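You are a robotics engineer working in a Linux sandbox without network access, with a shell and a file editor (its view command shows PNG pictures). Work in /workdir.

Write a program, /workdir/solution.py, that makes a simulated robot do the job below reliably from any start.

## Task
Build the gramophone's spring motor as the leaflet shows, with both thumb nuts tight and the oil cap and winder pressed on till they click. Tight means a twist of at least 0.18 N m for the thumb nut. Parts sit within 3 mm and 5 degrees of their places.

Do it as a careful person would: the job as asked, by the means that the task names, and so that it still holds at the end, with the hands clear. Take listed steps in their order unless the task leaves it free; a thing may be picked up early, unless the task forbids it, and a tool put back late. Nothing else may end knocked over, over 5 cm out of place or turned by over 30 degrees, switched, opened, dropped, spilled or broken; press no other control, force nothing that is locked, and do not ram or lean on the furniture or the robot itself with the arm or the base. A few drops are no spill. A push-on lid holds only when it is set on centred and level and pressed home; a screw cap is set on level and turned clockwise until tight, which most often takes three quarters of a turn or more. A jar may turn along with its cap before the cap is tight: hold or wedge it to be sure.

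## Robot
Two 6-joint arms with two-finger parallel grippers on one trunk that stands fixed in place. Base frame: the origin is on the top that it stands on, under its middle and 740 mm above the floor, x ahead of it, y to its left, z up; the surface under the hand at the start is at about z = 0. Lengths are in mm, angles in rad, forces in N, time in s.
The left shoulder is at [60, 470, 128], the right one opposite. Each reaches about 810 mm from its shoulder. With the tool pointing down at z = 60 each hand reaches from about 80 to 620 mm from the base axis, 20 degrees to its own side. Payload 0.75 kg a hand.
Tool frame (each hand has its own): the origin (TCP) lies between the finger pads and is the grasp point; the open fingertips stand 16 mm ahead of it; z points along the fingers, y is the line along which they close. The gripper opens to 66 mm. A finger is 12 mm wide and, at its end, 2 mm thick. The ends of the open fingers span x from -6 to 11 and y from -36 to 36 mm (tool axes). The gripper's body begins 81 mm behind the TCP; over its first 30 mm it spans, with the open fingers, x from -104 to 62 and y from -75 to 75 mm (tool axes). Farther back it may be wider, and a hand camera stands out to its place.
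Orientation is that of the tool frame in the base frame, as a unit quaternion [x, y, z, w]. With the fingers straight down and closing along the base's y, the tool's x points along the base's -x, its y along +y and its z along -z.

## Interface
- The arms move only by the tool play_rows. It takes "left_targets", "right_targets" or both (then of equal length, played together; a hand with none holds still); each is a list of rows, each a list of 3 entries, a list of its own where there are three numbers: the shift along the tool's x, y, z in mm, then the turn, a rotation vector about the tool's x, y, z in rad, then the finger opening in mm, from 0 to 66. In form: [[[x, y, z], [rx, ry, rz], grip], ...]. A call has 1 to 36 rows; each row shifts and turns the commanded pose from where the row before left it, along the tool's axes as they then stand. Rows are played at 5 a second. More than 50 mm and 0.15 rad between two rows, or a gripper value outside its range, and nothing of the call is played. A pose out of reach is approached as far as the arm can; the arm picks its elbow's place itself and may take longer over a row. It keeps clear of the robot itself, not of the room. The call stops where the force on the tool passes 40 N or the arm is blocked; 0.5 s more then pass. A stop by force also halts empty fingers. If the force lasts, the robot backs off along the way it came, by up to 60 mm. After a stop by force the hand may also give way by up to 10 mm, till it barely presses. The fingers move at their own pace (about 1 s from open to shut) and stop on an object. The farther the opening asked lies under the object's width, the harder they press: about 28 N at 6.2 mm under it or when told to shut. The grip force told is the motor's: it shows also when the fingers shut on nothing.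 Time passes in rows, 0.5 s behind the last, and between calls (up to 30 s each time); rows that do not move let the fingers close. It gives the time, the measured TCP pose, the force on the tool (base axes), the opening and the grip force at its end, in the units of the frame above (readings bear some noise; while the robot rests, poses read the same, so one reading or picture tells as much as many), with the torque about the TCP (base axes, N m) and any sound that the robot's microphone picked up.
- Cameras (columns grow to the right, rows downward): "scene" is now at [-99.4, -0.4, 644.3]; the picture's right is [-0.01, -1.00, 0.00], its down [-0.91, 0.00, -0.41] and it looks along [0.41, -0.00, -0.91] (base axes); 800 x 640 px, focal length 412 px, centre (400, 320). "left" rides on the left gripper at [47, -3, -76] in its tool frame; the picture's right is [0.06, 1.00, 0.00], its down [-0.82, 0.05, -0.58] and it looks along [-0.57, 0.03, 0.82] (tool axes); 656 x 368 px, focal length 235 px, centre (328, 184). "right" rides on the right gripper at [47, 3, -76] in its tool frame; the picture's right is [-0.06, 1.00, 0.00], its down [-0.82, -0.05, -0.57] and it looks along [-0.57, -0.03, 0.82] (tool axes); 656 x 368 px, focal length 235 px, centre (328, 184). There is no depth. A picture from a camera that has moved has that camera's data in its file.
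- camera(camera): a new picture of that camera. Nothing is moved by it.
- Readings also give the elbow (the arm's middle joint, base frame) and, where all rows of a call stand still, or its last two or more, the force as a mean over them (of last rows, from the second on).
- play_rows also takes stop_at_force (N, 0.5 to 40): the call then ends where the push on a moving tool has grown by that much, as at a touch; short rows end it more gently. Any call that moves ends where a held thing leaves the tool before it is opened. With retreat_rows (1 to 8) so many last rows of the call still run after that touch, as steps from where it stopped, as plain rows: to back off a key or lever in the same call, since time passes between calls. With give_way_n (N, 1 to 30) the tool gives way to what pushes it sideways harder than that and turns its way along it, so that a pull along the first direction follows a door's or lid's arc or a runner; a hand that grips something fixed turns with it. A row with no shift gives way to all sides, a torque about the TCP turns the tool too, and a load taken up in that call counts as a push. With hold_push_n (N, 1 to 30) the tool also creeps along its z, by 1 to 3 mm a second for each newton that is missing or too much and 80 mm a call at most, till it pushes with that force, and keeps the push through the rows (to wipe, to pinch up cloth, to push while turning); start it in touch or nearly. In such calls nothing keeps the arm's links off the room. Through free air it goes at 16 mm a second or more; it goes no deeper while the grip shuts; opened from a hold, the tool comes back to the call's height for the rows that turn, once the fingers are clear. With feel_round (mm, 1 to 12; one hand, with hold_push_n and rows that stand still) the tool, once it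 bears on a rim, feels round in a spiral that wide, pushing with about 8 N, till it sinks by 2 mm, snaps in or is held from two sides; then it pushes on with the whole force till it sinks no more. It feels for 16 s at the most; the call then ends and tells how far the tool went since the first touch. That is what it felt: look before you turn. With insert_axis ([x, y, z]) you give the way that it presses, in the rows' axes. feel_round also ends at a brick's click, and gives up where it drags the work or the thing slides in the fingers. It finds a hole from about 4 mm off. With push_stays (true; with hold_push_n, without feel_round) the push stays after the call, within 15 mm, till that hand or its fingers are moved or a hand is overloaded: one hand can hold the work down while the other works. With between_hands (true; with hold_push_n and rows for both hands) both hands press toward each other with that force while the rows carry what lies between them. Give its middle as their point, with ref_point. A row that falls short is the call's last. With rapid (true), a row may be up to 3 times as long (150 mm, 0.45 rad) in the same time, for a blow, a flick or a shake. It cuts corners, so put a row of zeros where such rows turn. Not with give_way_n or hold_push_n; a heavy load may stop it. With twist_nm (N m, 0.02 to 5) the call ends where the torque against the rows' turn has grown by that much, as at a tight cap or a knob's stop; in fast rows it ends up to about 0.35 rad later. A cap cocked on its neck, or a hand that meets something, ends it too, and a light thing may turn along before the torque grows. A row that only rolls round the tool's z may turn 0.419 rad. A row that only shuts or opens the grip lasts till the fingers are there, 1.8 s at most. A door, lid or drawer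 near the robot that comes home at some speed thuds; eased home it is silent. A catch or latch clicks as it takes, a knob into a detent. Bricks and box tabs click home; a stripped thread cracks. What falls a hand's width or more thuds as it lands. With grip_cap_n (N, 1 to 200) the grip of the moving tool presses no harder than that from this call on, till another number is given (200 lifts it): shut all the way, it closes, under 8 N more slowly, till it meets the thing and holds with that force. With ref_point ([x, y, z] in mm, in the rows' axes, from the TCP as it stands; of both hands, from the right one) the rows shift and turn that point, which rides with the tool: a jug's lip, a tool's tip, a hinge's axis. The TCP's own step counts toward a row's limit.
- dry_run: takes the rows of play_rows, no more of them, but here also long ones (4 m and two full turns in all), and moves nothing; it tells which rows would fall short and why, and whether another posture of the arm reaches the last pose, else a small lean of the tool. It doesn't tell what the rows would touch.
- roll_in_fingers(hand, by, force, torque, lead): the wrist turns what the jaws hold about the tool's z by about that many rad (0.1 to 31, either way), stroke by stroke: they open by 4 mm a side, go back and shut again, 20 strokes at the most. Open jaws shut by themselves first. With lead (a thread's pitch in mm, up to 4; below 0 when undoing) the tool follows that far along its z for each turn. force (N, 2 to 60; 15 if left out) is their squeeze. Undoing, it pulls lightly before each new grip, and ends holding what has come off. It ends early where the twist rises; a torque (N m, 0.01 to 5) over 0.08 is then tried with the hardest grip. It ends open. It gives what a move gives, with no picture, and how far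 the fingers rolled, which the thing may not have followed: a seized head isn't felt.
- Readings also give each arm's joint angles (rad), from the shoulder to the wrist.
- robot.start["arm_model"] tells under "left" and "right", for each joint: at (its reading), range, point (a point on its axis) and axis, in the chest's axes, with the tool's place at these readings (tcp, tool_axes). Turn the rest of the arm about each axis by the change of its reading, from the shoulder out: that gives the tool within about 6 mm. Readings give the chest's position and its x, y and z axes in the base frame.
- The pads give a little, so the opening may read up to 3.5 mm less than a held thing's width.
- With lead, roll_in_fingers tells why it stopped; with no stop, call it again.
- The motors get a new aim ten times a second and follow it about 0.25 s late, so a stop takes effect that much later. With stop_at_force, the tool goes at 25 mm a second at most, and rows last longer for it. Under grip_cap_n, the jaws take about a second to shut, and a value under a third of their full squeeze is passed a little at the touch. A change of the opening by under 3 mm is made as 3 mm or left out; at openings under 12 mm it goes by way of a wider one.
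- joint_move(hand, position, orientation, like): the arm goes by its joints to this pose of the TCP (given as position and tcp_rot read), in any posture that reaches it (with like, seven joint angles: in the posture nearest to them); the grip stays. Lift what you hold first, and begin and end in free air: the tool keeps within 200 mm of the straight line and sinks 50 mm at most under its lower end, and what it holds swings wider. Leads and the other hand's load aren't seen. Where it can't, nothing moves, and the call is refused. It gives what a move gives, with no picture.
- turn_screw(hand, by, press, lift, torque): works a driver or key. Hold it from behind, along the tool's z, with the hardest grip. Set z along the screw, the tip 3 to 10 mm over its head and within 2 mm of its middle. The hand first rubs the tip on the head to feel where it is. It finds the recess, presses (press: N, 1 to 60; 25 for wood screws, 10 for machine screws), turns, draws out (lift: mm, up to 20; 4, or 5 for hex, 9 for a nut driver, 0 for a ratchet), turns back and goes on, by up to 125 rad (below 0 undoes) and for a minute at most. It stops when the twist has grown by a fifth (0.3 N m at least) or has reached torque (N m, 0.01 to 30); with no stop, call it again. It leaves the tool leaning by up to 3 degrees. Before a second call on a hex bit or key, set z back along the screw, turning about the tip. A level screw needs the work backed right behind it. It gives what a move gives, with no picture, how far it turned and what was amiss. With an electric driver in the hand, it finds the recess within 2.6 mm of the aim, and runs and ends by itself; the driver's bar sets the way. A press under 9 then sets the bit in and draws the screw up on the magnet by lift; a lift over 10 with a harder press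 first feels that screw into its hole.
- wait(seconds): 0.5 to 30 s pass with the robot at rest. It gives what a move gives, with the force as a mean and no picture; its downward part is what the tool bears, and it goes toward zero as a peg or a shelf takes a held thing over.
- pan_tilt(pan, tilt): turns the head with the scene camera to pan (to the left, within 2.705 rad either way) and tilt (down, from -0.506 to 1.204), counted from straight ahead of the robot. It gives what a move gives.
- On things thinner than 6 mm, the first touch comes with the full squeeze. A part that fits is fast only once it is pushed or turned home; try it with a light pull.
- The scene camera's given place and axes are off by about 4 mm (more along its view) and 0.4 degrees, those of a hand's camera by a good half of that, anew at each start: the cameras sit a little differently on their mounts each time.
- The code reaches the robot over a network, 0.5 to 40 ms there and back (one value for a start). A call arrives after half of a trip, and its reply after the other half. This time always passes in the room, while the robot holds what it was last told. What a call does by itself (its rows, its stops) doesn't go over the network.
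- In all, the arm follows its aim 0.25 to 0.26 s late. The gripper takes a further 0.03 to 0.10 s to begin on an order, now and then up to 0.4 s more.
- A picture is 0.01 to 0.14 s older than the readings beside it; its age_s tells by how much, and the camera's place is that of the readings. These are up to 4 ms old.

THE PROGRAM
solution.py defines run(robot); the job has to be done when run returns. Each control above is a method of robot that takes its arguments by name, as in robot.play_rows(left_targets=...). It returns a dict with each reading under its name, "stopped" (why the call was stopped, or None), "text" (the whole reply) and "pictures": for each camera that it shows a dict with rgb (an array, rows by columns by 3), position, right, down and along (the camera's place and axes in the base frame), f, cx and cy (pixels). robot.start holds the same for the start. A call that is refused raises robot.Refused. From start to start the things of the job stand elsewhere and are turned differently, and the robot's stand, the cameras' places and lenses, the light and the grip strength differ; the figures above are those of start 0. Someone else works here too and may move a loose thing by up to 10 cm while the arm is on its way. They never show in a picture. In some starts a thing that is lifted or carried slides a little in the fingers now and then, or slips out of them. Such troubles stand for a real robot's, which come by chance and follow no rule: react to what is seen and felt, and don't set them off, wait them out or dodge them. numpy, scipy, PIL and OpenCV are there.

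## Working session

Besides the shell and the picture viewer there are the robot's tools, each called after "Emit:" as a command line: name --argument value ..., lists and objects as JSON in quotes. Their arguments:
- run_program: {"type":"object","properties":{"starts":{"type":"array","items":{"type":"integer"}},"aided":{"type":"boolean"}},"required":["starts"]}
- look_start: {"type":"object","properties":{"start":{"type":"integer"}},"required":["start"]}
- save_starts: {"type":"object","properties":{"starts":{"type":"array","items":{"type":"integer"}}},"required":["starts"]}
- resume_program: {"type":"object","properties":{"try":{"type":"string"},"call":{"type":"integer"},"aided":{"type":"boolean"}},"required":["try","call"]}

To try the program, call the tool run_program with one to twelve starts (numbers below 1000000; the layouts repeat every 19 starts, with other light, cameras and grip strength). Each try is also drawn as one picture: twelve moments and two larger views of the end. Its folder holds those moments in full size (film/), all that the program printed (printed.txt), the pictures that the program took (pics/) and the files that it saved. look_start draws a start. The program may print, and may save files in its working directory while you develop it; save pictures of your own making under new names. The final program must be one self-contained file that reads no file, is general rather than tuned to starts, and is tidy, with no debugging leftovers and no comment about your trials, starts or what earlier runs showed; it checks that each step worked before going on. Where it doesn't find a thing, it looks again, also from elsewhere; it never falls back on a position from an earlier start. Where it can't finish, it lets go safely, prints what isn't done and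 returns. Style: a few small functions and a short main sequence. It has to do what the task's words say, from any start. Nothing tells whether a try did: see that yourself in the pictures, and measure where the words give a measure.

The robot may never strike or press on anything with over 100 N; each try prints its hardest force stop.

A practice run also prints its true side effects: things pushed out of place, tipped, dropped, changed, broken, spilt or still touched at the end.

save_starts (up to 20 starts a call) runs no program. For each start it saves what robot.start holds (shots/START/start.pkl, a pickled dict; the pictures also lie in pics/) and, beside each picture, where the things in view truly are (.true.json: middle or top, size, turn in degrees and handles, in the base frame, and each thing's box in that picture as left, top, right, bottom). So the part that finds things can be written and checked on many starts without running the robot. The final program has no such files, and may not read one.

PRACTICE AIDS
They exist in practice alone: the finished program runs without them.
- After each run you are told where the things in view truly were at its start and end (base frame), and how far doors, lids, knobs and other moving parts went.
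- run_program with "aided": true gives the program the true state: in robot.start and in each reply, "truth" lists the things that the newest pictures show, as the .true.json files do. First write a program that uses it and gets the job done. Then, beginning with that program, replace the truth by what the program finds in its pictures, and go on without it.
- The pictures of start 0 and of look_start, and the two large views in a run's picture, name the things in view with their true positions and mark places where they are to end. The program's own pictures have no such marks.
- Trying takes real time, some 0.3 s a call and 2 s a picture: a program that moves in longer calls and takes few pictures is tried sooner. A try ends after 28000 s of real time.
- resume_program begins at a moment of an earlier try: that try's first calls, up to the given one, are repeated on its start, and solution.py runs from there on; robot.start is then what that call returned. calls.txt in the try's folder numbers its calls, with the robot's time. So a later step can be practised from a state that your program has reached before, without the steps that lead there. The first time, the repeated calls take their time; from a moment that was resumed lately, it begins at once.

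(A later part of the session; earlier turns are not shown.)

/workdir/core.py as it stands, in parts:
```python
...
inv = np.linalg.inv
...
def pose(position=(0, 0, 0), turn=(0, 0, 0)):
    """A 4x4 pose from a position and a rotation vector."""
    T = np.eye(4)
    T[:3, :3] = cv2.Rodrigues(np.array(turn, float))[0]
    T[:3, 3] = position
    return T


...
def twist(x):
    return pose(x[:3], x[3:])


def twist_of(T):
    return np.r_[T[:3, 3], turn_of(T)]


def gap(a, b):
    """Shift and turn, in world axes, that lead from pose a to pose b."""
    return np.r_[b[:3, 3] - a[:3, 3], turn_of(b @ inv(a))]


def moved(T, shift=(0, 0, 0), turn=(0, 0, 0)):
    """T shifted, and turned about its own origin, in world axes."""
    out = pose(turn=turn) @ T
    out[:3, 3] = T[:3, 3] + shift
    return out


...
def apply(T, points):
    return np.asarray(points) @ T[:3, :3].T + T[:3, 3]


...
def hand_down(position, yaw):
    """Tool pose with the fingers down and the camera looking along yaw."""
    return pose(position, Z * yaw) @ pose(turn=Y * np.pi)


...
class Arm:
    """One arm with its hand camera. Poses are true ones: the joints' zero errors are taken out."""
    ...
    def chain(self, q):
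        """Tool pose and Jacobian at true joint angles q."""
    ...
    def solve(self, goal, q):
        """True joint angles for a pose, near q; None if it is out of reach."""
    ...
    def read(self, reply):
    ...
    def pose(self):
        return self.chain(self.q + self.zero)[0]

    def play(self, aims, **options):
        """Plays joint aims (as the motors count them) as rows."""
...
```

Emit:
run_program --starts '[0,1,10]' --aided true

```text
start 0: the program ran to its end; ended at 357 s after 397 calls; force stops 0; side effects: none; picture: runs/008_start0/film.png
truly, at the start (base frame, mm): fibre wheel middle [18.0, 273.0, 19.0], turned 120.0 degrees; spring barrel middle [96.0, 95.0, 13.0], turned -15.0 degrees; brass wheel middle [282.0, 345.0, 20.0], turned -173.0 degrees; ratchet middle [161.0, 238.0, 8.0], turned -18.0 degrees; governor middle [363.0, 176.0, 20.0], turned 136.0 degrees; motor bridge middle [266.0, -257.0, 27.0], turned -87.0 degrees; pillar middle [89.0, -235.0, 21.0], turned -4.0 degrees; rubber cushion middle [197.0, -339.0, 5.0], turned -19.0 degrees; pillar middle [131.0, -220.0, 21.0], turned -170.0 degrees; rubber cushion middle [388.0, -223.0, 5.0], turned -20.0 degrees; turntable hub middle [311.0, 86.0, 9.0], turned -33.0 degrees; thumb nut middle [136.0, -349.0, 7.0], turned -10.0 degrees; thumb nut middle [391.0, -21.0, 7.0], turned 88.0 degrees; oil cap middle [131.0, -309.0, 9.0], turned -166.0 degrees; winder middle [138.0, -161.0, 9.0], turned -103.0 degrees; wheel board middle [280.0, 245.0, 13.0], turned -90.0 degrees
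truly, at the end (base frame, mm): fibre wheel middle [18.0, 273.0, 19.0], turned 120.0 degrees; spring barrel middle [96.0, 95.0, 13.0], turned -15.0 degrees; brass wheel middle [282.0, 345.0, 20.0], turned -173.0 degrees; ratchet middle [161.0, 238.0, 8.0], turned -18.0 degrees; governor middle [363.0, 176.0, 20.0], turned 136.0 degrees; motor bridge middle [266.0, -257.0, 27.0], turned -87.0 degrees; pillar middle [89.0, -235.0, 21.0], turned -4.0 degrees; rubber cushion middle [197.0, -339.0, 5.0], turned -19.0 degrees; pillar middle [131.0, -220.0, 21.0], turned -170.0 degrees; rubber cushion middle [388.0, -223.0, 5.0], turned -20.0 degrees; turntable hub middle [311.0, 86.0, 9.0], turned -33.0 degrees; thumb nut middle [136.0, -349.0, 7.0], turned -10.0 degrees; thumb nut middle [391.0, -21.0, 7.0], turned 88.0 degrees; oil cap middle [131.0, -309.0, 9.0], turned -166.0 degrees; winder middle [138.0, -161.0, 9.0], turned -103.0 degrees; bridge rest middle [266.0, -257.0, 11.0], turned -87.0 degrees
11 [2.72 1.2  0.38] found 0.88 err [-0.09 -3.25  0.93] [ 0.07 -0.46 -0.2 ]
[-0.21  0.19 -0.71  2.15 -1.43  0.5 ] [0.06 0.04 0.42] [204.06  -4.34   0.  ] [ 7.49 -4.89  1.7   0.   -2.9   3.84]
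right 0 move [ 1.56 -0.7   0.35] [ 0.28  0.06 -0.09] settle 5 [-0.06  0.23 -0.07] found 0.93 err [-9.3  15.98  3.71] [2.07 0.98 0.51]
right 1 move [ 1.96 -1.63  3.61] [ 0.65 -0.11 -0.09] settle 11 [-1.05 -0.21 -0.13] found 0.99 err [-0.78 -0.16  0.25] [-0.63  0.47 -0.2 ]
right 2 move [ 2.17 -0.26  1.34] [0.23 0.23 0.27] settle 11 [-0.84 -0.23 -0.78] found 1.00 err [-0.22 -0.    0.66] [0.1  0.31 0.05]
right 3 move [ 1.3 -1.4 -0.2] [ 0.01  0.24 -0.04] settle 6 [-0.07 -0.34 -0.49] found 0.99 err [-0.95  0.29 -0.43] [ 0.01 -0.16  0.13]
right 4 move [ 2.8  -0.25 -0.08] [ 0.01  0.22 -0.04] settle 11 [ 1.94 -1.09 -0.92] found 1.00 err [ 0.3   0.2  -2.29] [ 0.29  0.16 -0.16]
right 5 move [ 2.34 -1.02 -1.85] [-0.49  0.36 -0.27] settle 11 [ 1.36 -1.09 -4.06] found 0.97 err [ 0.41  0.31 -1.52] [ 0.17 -0.23  0.06]
right 6 move [ 1.98 -0.63 -0.03] [ 0.15  0.19 -0.08] settle 8 [-0.1  -0.13  0.27] found 0.99 err [-1.03 -0.29 -0.57] [-0.04  0.25 -0.03]
right 7 move [ 2.47 -1.14  0.28] [ 0.17  0.17 -0.31] settle 10 [ 0.03 -0.12  0.9 ] found 0.99 err [ 0.23  0.3  -0.8 ] [-0.07  0.85 -0.05]
right 8 move [1.06 0.23 0.57] [ 0.15  0.51 -0.43] settle 6 [ 0.02 -0.39 -0.06] found 0.95 err [ 0.21  1.74 -0.7 ] [ 0.15 -0.13  0.12]
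right 9 move [-0.62  0.98  0.41] [-0.28  0.49 -0.29] settle 9 [ 0.24 -0.    0.79] found 0.93 err [-0.36  3.01 -0.41] [ 0.07 -0.2   0.07]
right 10 move [-0.46 -0.88 -0.62] [-0.15 -0.04 -0.28] settle 5 [-0.15 -0.3   0.12] found 0.95 err [-1.81  0.73 -1.13] [-0.11  0.05  0.12]
right 11 move [ 1.21 -1.39  1.63] [-0.28 -0.31 -0.07] settle 11 [-0.79 -1.39 -1.34] found 0.78 err [-3.18  0.81 -2.88] [-0.07 -0.34 -0.07]
right 12 move [ 1.73 -3.14 -0.77] [-0.13 -0.15 -0.15] settle 11 [ 0.58 -0.12 -0.42] found 0.77 err [-1.52 -0.53 -1.87] [-0.04 -0.39 -0.06]
right 13 move [ 4.   -0.93 -0.02] [-0.02 -0.02 -0.2 ] settle 11 [ 0.96 -3.01 -0.32] found 0.84 err [-0.52 -0.7  -1.24] [ 0.36 -0.51 -0.23]
right 14 move [ 1.11 -0.78 -0.32] [-0.04  0.23 -0.31] settle 11 [0.07 0.59 1.3 ] found 0.98 err [-1.1   0.66 -0.64] [-0.01 -0.09  0.21]
right 15 move [ 1.03 -0.92  0.12] [ 0.37  0.28 -0.33] settle 11 [ 1.2  -1.03 -0.43] found 0.97 err [-0.    1.17 -0.15] [ 0.09 -0.06  0.14]
[-0.72  0.08  0.23 -1.22  1.32 -0.33] [ 0.22  0.07 -0.64] [204.45  -3.01   0.  ] [ 6.44 -5.62 -1.4   0.    0.32  1.17]

start 1: the program ran to its end; ended at 326 s after 352 calls; force stops 0; side effects: none; picture: runs/008_start1/film.png
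truly, at the start (base frame, mm): fibre wheel middle [207.0, 266.0, 19.0], turned 59.0 degrees; spring barrel middle [100.0, 314.0, 13.0], turned -39.0 degrees; brass wheel middle [39.0, 133.0, 20.0], turned -128.0 degrees; ratchet middle [109.0, 132.0, 8.0], turned -93.0 degrees; governor middle [290.0, 275.0, 20.0], turned -69.0 degrees; motor bridge middle [286.0, -266.0, 27.0], turned -90.0 degrees; pillar middle [127.0, -191.0, 21.0], turned -102.0 degrees; rubber cushion middle [187.0, -285.0, 5.0], turned 7.0 degrees; pillar middle [111.0, 43.0, 21.0], turned -89.0 degrees; rubber cushion middle [349.0, -171.0, 5.0], turned 4.0 degrees; turntable hub middle [204.0, 147.0, 9.0], turned 96.0 degrees; thumb nut middle [130.0, -279.0, 7.0], turned -105.0 degrees; thumb nut middle [305.0, -114.0, 7.0], turned -9.0 degrees; oil cap middle [74.0, -272.0, 9.0], turned -8.0 degrees; winder middle [213.0, -183.0, 9.0], turned 73.0 degrees; leaflet middle [498.0, -87.0, 133.0], turned -92.0 degrees
truly, at the end (base frame, mm): fibre wheel middle [207.0, 266.0, 19.0], turned 59.0 degrees; spring barrel middle [100.0, 314.0, 13.0], turned -39.0 degrees; brass wheel middle [39.0, 133.0, 20.0], turned -128.0 degrees; ratchet middle [109.0, 132.0, 8.0], turned -93.0 degrees; governor middle [290.0, 275.0, 20.0], turned -69.0 degrees; motor bridge middle [286.0, -266.0, 27.0], turned -90.0 degrees; pillar middle [127.0, -191.0, 21.0], turned -102.0 degrees; rubber cushion middle [187.0, -285.0, 5.0], turned 7.0 degrees; pillar middle [111.0, 43.0, 21.0], turned -89.0 degrees; rubber cushion middle [349.0, -171.0, 5.0], turned 4.0 degrees; turntable hub middle [204.0, 147.0, 9.0], turned 96.0 degrees; thumb nut middle [130.0, -279.0, 7.0], turned -105.0 degrees; thumb nut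 middle [305.0, -114.0, 7.0], turned -9.0 degrees; oil cap middle [74.0, -272.0, 9.0], turned -8.0 degrees; winder middle [213.0, -183.0, 9.0], turned 73.0 degrees; bridge rest middle [286.0, -266.0, 11.0], turned -90.0 degrees
] settle 11 [0.69 0.68 0.43] found 0.85 err [ 1.02 -0.52 -0.34] [-0.23 -0.29 -0.11]
[ 0.07  0.07  0.34 -0.9   0.26  0.75] [-0.37 -0.23 -0.22] [199.24   1.32   0.  ] [ 5.25 -2.89 -4.35  0.   -1.12  2.15]
right 0 move [-0.51  1.26  0.46] [0.58 0.38 0.3 ] settle 5 [-0.26 -0.18  0.22] found 0.81 err [  7.64 -19.59  -2.8 ] [-3.    1.68 -1.02]
right 1 move [-0.2   0.64  4.61] [0.77 0.   0.41] settle 9 [-0.11  0.28 -0.25] found 0.88 err [-1.11 -0.43  0.18] [-1.03  1.05 -0.16]
right 2 move [-1.   -0.66  1.32] [0.24 0.19 0.37] settle 4 [-0.23  0.08 -0.47] found 0.97 err [-1.1   0.03  1.01] [0.44 1.12 0.18]
right 3 move [-0.66  0.7   1.77] [0.11 0.36 0.11] settle 11 [-0.32  1.14  1.28] found 0.96 err [ 0.   -0.23 -1.27] [-0.04 -0.2   0.33]
right 4 move [ 0.06  0.37 -0.41] [0.07 0.27 0.17] settle 0 [ 0.06  0.37 -0.41] found 0.87 err [ 0.98  0.58 -3.03] [ 0.47 -0.67 -0.26]
right 5 move [-1.62  0.08 -3.84] [-0.47  0.45  0.13] settle 11 [-0.98  0.24 -0.6 ] found 0.80 err [-0.02  0.14 -0.27] [0.13 0.49 0.03]
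right 6 move [-2.27  0.83 -1.54] [0.15 0.39 0.15] settle 6 [-0.32  0.23 -0.24] found 0.99 err [-1.59 -0.69 -1.13] [ 0.21  0.85 -0.03]
right 7 move [-1.35  0.19 -1.24] [-0.15  0.47  0.25] settle 7 [-0.27  0.13 -0.82] found 0.99 err [-0.12 -0.1  -1.14] [-0.04  1.94  0.17]
right 8 move [-3.22  1.83  2.09] [ 0.04  0.62 -0.05] settle 9 [ 0.06  0.1  -0.81] found 0.77 err [ 1.14  1.8  -1.09] [0.06 0.11 0.09]
right 9 move [-3.11 -1.13  0.13] [0.12 0.71 0.01] settle 10 [-0.38 -0.1  -0.14] found 0.73 err [ 1.56  4.41 -1.32] [ 0.04 -0.25  0.08]
right 10 move [-2.06  0.46 -2.83] [-0.13  0.4  -0.04] settle 11 [-0.67 -0.5   0.21] found 0.95 err [-1.85  0.88 -2.27] [-0.35  0.01  0.14]
right 11 move [-1.03 -0.36 -0.6 ] [-0.09 -0.23  0.04] settle 11 [-0.74 -0.03 -1.24] found 0.72 err [-4.98  2.49 -5.28] [-0.19 -0.48  0.02]
right 12 move [-1.86 -0.35  0.51] [-0.19  0.03  0.31] settle 9 [-0.16  0.25  0.63] found 0.74 err [-1.24 -0.85 -2.6 ] [-0.03 -0.65 -0.17]
right 13 move [-0.3   1.04 -0.55] [ 0.25  0.04 -0.08] settle 11 [-2.1   0.39 -1.58] found 0.78 err [-0.14 -1.41 -1.53] [ 0.07 -0.94 -0.05]
right 14 move [-1.23  1.98  1.34] [-0.06  0.34  0.  ] settle 9 [-0.12  0.1  -0.37] found 0.96 err [-0.85  0.55 -0.91] [-0.16  0.07  0.13]
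right 15 move [-2.03  0.87  0.46] [ 0.25  0.46 -0.24] settle 11 [-0.2  -0.09 -0.18] found 0.75 err [-0.31  0.59  0.37] [-0.26  0.74 -0.07]
[ 0.67  0.17 -0.05  0.18 -3.   -1.19] [ 0.24  0.08 -1.17] [206.16   3.     0.  ] [-1.26 -7.83  0.02  0.    0.5  -0.07]

start 10: the program ran to its end; ended at 347 s after 377 calls; force stops 0; side effects: none; picture: runs/008_start10/film.png
truly, at the start (base frame, mm): fibre wheel middle [182.0, 199.0, 19.0], turned 37.0 degrees; spring barrel middle [373.0, 362.0, 13.0], turned -1.0 degrees; brass wheel middle [330.0, 127.0, 20.0], turned -19.0 degrees; ratchet middle [111.0, -78.0, 8.0], turned -34.0 degrees; governor middle [206.0, 268.0, 20.0], turned -176.0 degrees; motor bridge middle [256.0, -269.0, 27.0], turned -94.0 degrees; pillar middle [373.0, -18.0, 21.0], turned -102.0 degrees; rubber cushion middle [324.0, -224.0, 5.0], turned 152.0 degrees; pillar middle [117.0, -274.0, 21.0], turned -149.0 degrees; rubber cushion middle [287.0, -14.0, 5.0], turned 38.0 degrees; turntable hub middle [63.0, 203.0, 9.0], turned -42.0 degrees; thumb nut middle [92.0, -331.0, 7.0], turned 70.0 degrees; thumb nut middle [332.0, 60.0, 7.0], turned 31.0 degrees; oil cap middle [176.0, 357.0, 9.0], turned -87.0 degrees; winder middle [368.0, -94.0, 9.0], turned 80.0 degrees; leaflet middle [519.0, -52.0, 133.0], turned -85.0 degrees
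truly, at the end (base frame, mm): fibre wheel middle [182.0, 199.0, 19.0], turned 37.0 degrees; spring barrel middle [373.0, 362.0, 13.0], turned -1.0 degrees; brass wheel middle [330.0, 127.0, 20.0], turned -19.0 degrees; ratchet middle [111.0, -78.0, 8.0], turned -34.0 degrees; governor middle [206.0, 268.0, 20.0], turned -176.0 degrees; motor bridge middle [256.0, -269.0, 27.0], turned -94.0 degrees; pillar middle [373.0, -18.0, 21.0], turned -102.0 degrees; rubber cushion middle [324.0, -224.0, 5.0], turned 152.0 degrees; pillar middle [117.0, -274.0, 21.0], turned -149.0 degrees; rubber cushion middle [287.0, -14.0, 5.0], turned 38.0 degrees; turntable hub middle [63.0, 203.0, 9.0], turned -42.0 degrees; thumb nut middle [92.0, -331.0, 7.0], turned 70.0 degrees; thumb nut middle [332.0, 60.0, 7.0], turned 31.0 degrees; oil cap middle [176.0, 357.0, 9.0], turned -87.0 degrees; winder middle [368.0, -94.0, 9.0], turned 80.0 degrees; bridge rest middle [256.0, -269.0, 11.0], turned -94.0 degrees
.13] settle 11 [-0.06  0.68 -2.02] found 0.91 err [ 0.15 -0.54 -0.68] [-0.12 -0.13 -0.2 ]
[-0.15  0.05  0.43  0.34 -0.65 -3.52] [-0.11 -0.02 -0.2 ] [200.53  -0.26   0.  ] [-1.36 -8.16  1.32  0.   -0.92  0.75]
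right 0 move [2.43 0.76 0.92] [0.08 0.21 0.03] settle 11 [ 0.68  1.02 -1.13] found 0.99 err [6.9  6.95 3.07] [ 0.92 -0.74 -4.43]
right 1 move [ 3.75 -1.    2.31] [ 0.64  0.12 -0.15] settle 11 [-1.15 -0.28  0.25] found 0.99 err [-1.12  0.39  0.22] [-0.34  0.69 -0.11]
right 2 move [ 3.3  -0.74  1.42] [-0.04  0.34  0.03] settle 11 [-1.49 -0.62  2.34] found 1.00 err [-0.24  0.32  0.4 ] [ 0.29  0.3  -0.02]
right 3 move [ 1.42 -3.13  0.4 ] [-0.15  0.35  0.03] settle 9 [-0.03 -0.01 -0.12] found 0.99 err [-0.83  0.81 -0.05] [ 0.14 -0.    0.05]
right 4 move [ 3.4  -0.48  0.58] [0.38 0.17 0.11] settle 11 [ 3.13 -0.76 -1.01] found 0.99 err [ 0.29  0.48 -1.61] [ 0.29  0.29 -0.18]
right 5 move [ 2.42 -1.65 -2.72] [-0.29  0.44 -0.23] settle 11 [0.1  0.62 0.48] found 0.99 err [-0.03  1.09 -0.7 ] [ 0.39 -0.26  0.03]
right 6 move [ 1.23 -1.06  1.09] [ 0.68  0.41 -0.42] settle 7 [ 0.14 -0.02 -0.42] found 0.99 err [-0.06 -0.5  -0.71] [ 0.02  0.32 -0.11]
right 7 move [ 2.61 -1.66 -0.94] [-0.04  0.47 -0.12] settle 9 [-0.1   0.2  -0.63] found 1.00 err [0.24 0.58 0.17] [ 0.17  0.84 -0.01]
right 8 move [0.54 0.42 1.07] [-0.02  0.53 -0.58] settle 11 [ 0.03 -0.35  1.4 ] found 0.96 err [-0.17  2.57  0.77] [0.37 0.04 0.19]
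right 9 move [-0.13  0.8   0.64] [-0.03  0.73 -0.32] settle 8 [-0.25  0.25  0.31] found 0.92 err [-0.17  3.28  0.73] [0.31 0.06 0.07]
right 10 move [ 0.79 -1.12 -0.97] [-0.25  0.26 -0.45] settle 11 [-0.67  0.58 -0.38] found 0.95 err [-1.38  0.51 -0.52] [-0.07  0.25  0.07]
right 11 move [ 0.92 -2.98 -1.24] [-0.16 -0.3  -0.13] settle 7 [-0.16  0.12 -0.15] found 0.77 err [-3.21  2.11 -2.71] [ 0.12 -0.05 -0.12]
right 12 move [ 3.06 -3.18 -0.51] [ 0.03 -0.13 -0.29] settle 11 [ 1.33 -1.17 -0.43] found 0.79 err [-0.91 -0.17 -0.77] [ 0.05 -0.16 -0.16]
right 13 move [ 1.58 -1.29  1.05] [ 0.16  0.02 -0.2 ] settle 9 [-0.1  -0.02  0.95] found 0.83 err [-0.44 -0.88 -0.48] [ 0.25 -0.34 -0.17]
right 14 move [ 2.69  0.98 -0.  ] [-0.09  0.36 -0.25] settle 11 [ 1.46 -1.19 -0.36] found 0.97 err [-0.66  0.6   0.48] [0.1  0.22 0.07]
right 15 move [1.69 0.51 1.79] [ 0.25  0.33 -0.62] settle 11 [-2.12 -0.08 -1.5 ] found 0.96 err [0.55 1.54 0.6 ] [ 0.42 -0.07  0.21]
[-0.65  0.08  0.23  0.56  0.91 -5.18] [ 0.18 -0.03 -0.25] [199.24  -0.77   0.  ] [ 7.4  -3.89 -3.96  0.    2.52  3.  ]
```

```bash
cd /workdir; cat > a12.py <<'EOF'
from calib import *
import pickle,types,sys
np.set_printoptions(precision=2, suppress=True, linewidth=200)
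runs=[]
for s in (0,1,10):
    D=pickle.load(open(f'runs/008_start{s}/log.pkl','rb'));rb=types.SimpleNamespace(start=D['start'])
    arms={h:Arm(rb,h) for h in('left','right')}
    for o in D['sights']:
        a=o['arm']=arms[o['arm']];T,J=a.chain(o['q']);o['T']=T;o['J']=J
        # gravity moments for unit masses at elbow, wrist, gripper centre, camera side
        Tq=np.eye(4);P=[];A=[]
        for ax,pt,an in zip(a.axes,a.points,o['q']-a.home): A.append(Tq[:3,:3]@ax);P.append(apply(Tq,pt));Tq=Tq@pose(pt,ax*an)@pose(-pt)
        def mom(c,upto): return np.array([-(np.cross(A[j],c-P[j]))[2]*(j<=upto) for j in range(6)])/1000
        o['g']=np.array([mom(P[2],1),mom(P[4],2),mom(apply(T,[0,0,-110]),5)])
    runs.append((arms,D['sights']))
names='c1e c1w c3 c4 c5 bedz mx my mz rx ry rz'.split()
def misses(x,use,full=False):
    g=x[:12]*use;out=[];raw=[]
    for i,(arms,S) in enumerate(runs):
        y=x[12+27*i:39+27*i]*spread;bed=pose([200+y[0],y[1],g[5]],Z*y[2]);e=dict(zip(arms.values(),y[3:].reshape(2,-1)))
        for o in S:
            m=o['g'];sag=np.array([0,g[0]*m[0,1]+g[1]*m[2,1],g[2]*m[2,2],g[3]*m[2,3],g[4]*m[2,4],0])*.05
            d=o['J']@sag
            key=(i,id(o),e[o['arm']][:6].tobytes())
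            if key not in cache: cache[key]=o['arm'].chain(o['q']+e[o['arm']][:6])[0]
            B=moved(cache[key],d[:3],d[3:])@twist(g[6:]*[1,1,1,.005,.005,.005])@o['mount']@twist(e[o['arm']][6:])@o['seen']
            out.append(o['weight']@twist_of(inv(B)@bed));raw.append(gap(bed,B))
    if full: return np.array(raw)*[1,1,1,57.3,57.3,57.3]
    return np.concatenate(out+[x[12:],x[:12]*.1])
cache={}
spread=np.r_[.5,.5,.002,np.tile([.04]*6+[.4,.4,.5,.003,.003,.003],2)]
for use in (np.zeros(12),np.r_[np.ones(6),np.zeros(6)],np.ones(12)):
    S=least_squares(misses,np.zeros(12+81),args=(use,),loss='soft_l1',f_scale=2,max_nfev=12);cache.clear()
    r=misses(S.x,use,True);print(round(S.cost),dict(zip(names,S.x[:12].round(2).tolist())),r.std(0))
print(r[:32])
for i in range(3): y=S.x[12+27*i:39+27*i]*spread;print(y[:2],np.degrees(y[3:9]),np.degrees(y[15:21]))
EOF
time python3 a12.py
cat > solution.py <<'EOF'
import sys,pickle,time; sys.path.insert(0,'/workdir')
from calib import *
np.set_printoptions(precision=2, suppress=True, linewidth=200)
def run(robot):
    log=[]
    for side in('left','right'):
        a=Arm(robot,side);s=np.sign(a.shoulder[1])
        G=hand_down([330,s*300,220],0)
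        r=robot.joint_move(hand=side,position=G[:3,3].tolist(),orientation=Rotation.from_matrix(G[:3,:3]).as_quat().tolist(),like=robot.start[side+'_joint angles'])
        a.read(r);a.aim=a.solve(G,a.q);print(r['t'],(a.aim-a.q)*1000)
        def P(q,tag,n=1):
            a.play([q]*n);log.append((side,tag,q.copy(),a.q.copy(),a.force,a.reply['t']))
        for k,G in enumerate([hand_down([200,s*20,130],-s*1.57),hand_down([200,s*270,80],-s*1.2)]):
            q=a.solve(G,a.q);P(a.solve(moved(G,Z*50),q),'go');P(q,'go')
            if side=='right' and k: break
            for j in range(6):
                st=[1.5,4,3,2,2,2][j]/1000
                for sg,n in((1,8),(-1,16),(1,8)):
                    for i in range(n): q=q+np.eye(6)[j]*sg*st;P(q,(k,j))
                P(q,'wait',10)
        P(a.solve(moved(a.pose,Z*80),a.q),'go');P(a.solve(hand_down([330,s*400,200],0),a.q),'go')
    pickle.dump(log,open('log.pkl','wb'))
EOF
```

```text
2082 {'c1e': 0.0, 'c1w': 0.0, 'c3': 0.0, 'c4': 0.0, 'c5': 0.0, 'bedz': 0.0, 'mx': 0.0, 'my': 0.0, 'mz': 0.0, 'rx': 0.0, 'ry': 0.0, 'rz': 0.0} [1.68 3.86 1.77 0.54 0.79 0.51]
2194 {'c1e': -0.03, 'c1w': 0.03, 'c3': -0.04, 'c4': 0.01, 'c5': 0.03, 'bedz': 0.01, 'mx': -0.0, 'my': 0.0, 'mz': 0.0, 'rx': 0.0, 'ry': 0.0, 'rz': -0.0} [1.77 3.87 1.85 0.56 0.82 0.53]
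2181 {'c1e': -0.04, 'c1w': 0.03, 'c3': -0.04, 'c4': 0.01, 'c5': 0.03, 'bedz': 0.01, 'mx': -0.02, 'my': -0.0, 'mz': -0.0, 'rx': 0.07, 'ry': -0.08, 'rz': -0.17} [1.77 3.87 1.84 0.56 0.82 0.53]
[[-0.08 -0.42  0.04  0.89  0.39 -0.36]
 [-0.51 -1.38  0.24  1.    0.61 -0.32]
 [-0.48 -1.72  0.93  0.63  0.68 -0.46]
 [ 0.4   2.53  0.94 -0.03  1.83 -0.36]
 [-0.01 -2.08 -0.12  0.79  0.75 -0.34]
 [ 1.93  4.1  -1.36  0.9  -0.19 -0.06]
 [-1.39 -0.93 -0.19  0.78  0.54 -0.79]
 [ 0.32 -0.61  0.56  0.73  0.54 -0.42]
 [-0.77  6.87  3.05  0.03  0.94 -1.17]
 [ 0.15 12.06  2.73 -0.55  0.68 -1.81]
 [ 1.29  9.04  0.15 -0.5   1.12 -0.69]
 [ 0.36  4.54  0.58 -1.1  -0.72  0.82]
 [-1.9  -5.22 -0.82  0.42  0.11 -0.23]
 [-1.22 -3.16  0.2   0.29 -0.3  -0.16]
 [ 0.43  6.4   1.53 -0.02  1.66 -0.71]
 [ 1.7  -2.9  -0.64  0.76 -0.21 -0.52]
 [-0.31 -0.21 -0.23  0.37  0.54 -0.16]
 [-0.05 -0.76 -0.11 -0.25  0.92 -0.4 ]
 [ 0.32 -0.87  0.16  0.16  0.82 -0.26]
 [-0.04  0.08 -0.16  0.26  0.33 -0.25]
 [-0.03  0.17 -1.31  0.56  0.57 -0.39]
 [ 0.45 -0.01 -1.02  0.33 -0.13 -0.26]
 [-0.21 -0.33  0.22  0.33  0.38 -0.34]
 [-0.08  0.04 -0.5   0.21  1.05 -0.25]
 [-0.08  1.14 -0.39  0.37  0.05 -0.2 ]
 [-0.76  2.22  0.09  0.27 -0.   -0.25]
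 [-1.27  0.3   0.44  0.21  0.09 -0.22]
 [-2.17  0.45 -1.32  0.27 -0.4  -0.4 ]
 [-0.96 -0.87 -0.86  0.32 -0.35 -0.34]
 [-0.2  -1.   -0.59  0.71 -0.4  -0.49]
 [-0.79  0.12  0.29  0.29  0.01 -0.13]
 [-0.08  0.58  0.13  0.32  0.1  -0.18]]
[-0.    0.01] [ 0.12  0.12 -0.66  2.31 -0.66  1.29] [-0.3   0.05  0.26 -0.97  1.12 -0.43]
[0.01 0.  ] [-0.15  0.31  0.01 -0.61  0.3   0.36] [ 1.15  0.07 -0.43  0.48 -1.8  -0.13]
[-0.02  0.01] [ 0.53  0.16  0.02 -0.26 -0.17 -2.42] [ 0.45 -0.16  0.51 -0.51  0.75 -3.28]
real	0m50.964s
user	0m54.267s
sys	0m0.087s
```

Emit:
run_program --starts '[10]' --aided true

```text
start 10: the program ran to its end; ended at 482 s after 608 calls; force stops 0; side effects: none; picture: runs/009_start10/film.png
truly, at the start (base frame, mm): fibre wheel middle [182.0, 199.0, 19.0], turned 37.0 degrees; spring barrel middle [373.0, 362.0, 13.0], turned -1.0 degrees; brass wheel middle [330.0, 127.0, 20.0], turned -19.0 degrees; ratchet middle [111.0, -78.0, 8.0], turned -34.0 degrees; governor middle [206.0, 268.0, 20.0], turned -176.0 degrees; motor bridge middle [256.0, -269.0, 27.0], turned -94.0 degrees; pillar middle [373.0, -18.0, 21.0], turned -102.0 degrees; rubber cushion middle [324.0, -224.0, 5.0], turned 152.0 degrees; pillar middle [117.0, -274.0, 21.0], turned -149.0 degrees; rubber cushion middle [287.0, -14.0, 5.0], turned 38.0 degrees; turntable hub middle [63.0, 203.0, 9.0], turned -42.0 degrees; thumb nut middle [92.0, -331.0, 7.0], turned 70.0 degrees; thumb nut middle [332.0, 60.0, 7.0], turned 31.0 degrees; oil cap middle [176.0, 357.0, 9.0], turned -87.0 degrees; winder middle [368.0, -94.0, 9.0], turned 80.0 degrees; leaflet middle [519.0, -52.0, 133.0], turned -85.0 degrees
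truly, at the end (base frame, mm): fibre wheel middle [182.0, 199.0, 19.0], turned 37.0 degrees; spring barrel middle [373.0, 362.0, 13.0], turned -1.0 degrees; brass wheel middle [330.0, 127.0, 20.0], turned -19.0 degrees; ratchet middle [111.0, -78.0, 8.0], turned -34.0 degrees; governor middle [206.0, 268.0, 20.0], turned -176.0 degrees; motor bridge middle [256.0, -269.0, 27.0], turned -94.0 degrees; pillar middle [373.0, -18.0, 21.0], turned -102.0 degrees; rubber cushion middle [324.0, -224.0, 5.0], turned 152.0 degrees; pillar middle [117.0, -274.0, 21.0], turned -149.0 degrees; rubber cushion middle [287.0, -14.0, 5.0], turned 38.0 degrees; turntable hub middle [63.0, 203.0, 9.0], turned -42.0 degrees; thumb nut middle [92.0, -331.0, 7.0], turned 70.0 degrees; thumb nut middle [332.0, 60.0, 7.0], turned 31.0 degrees; oil cap middle [176.0, 357.0, 9.0], turned -87.0 degrees; winder middle [368.0, -94.0, 9.0], turned 80.0 degrees; bridge rest middle [256.0, -269.0, 11.0], turned -94.0 degrees
1.1 [ -3.8  -23.26   0.61   3.11  -2.54  -3.25]
318.5 [ -3.42 -21.92  -0.59   3.13  -0.15  -0.59]
```

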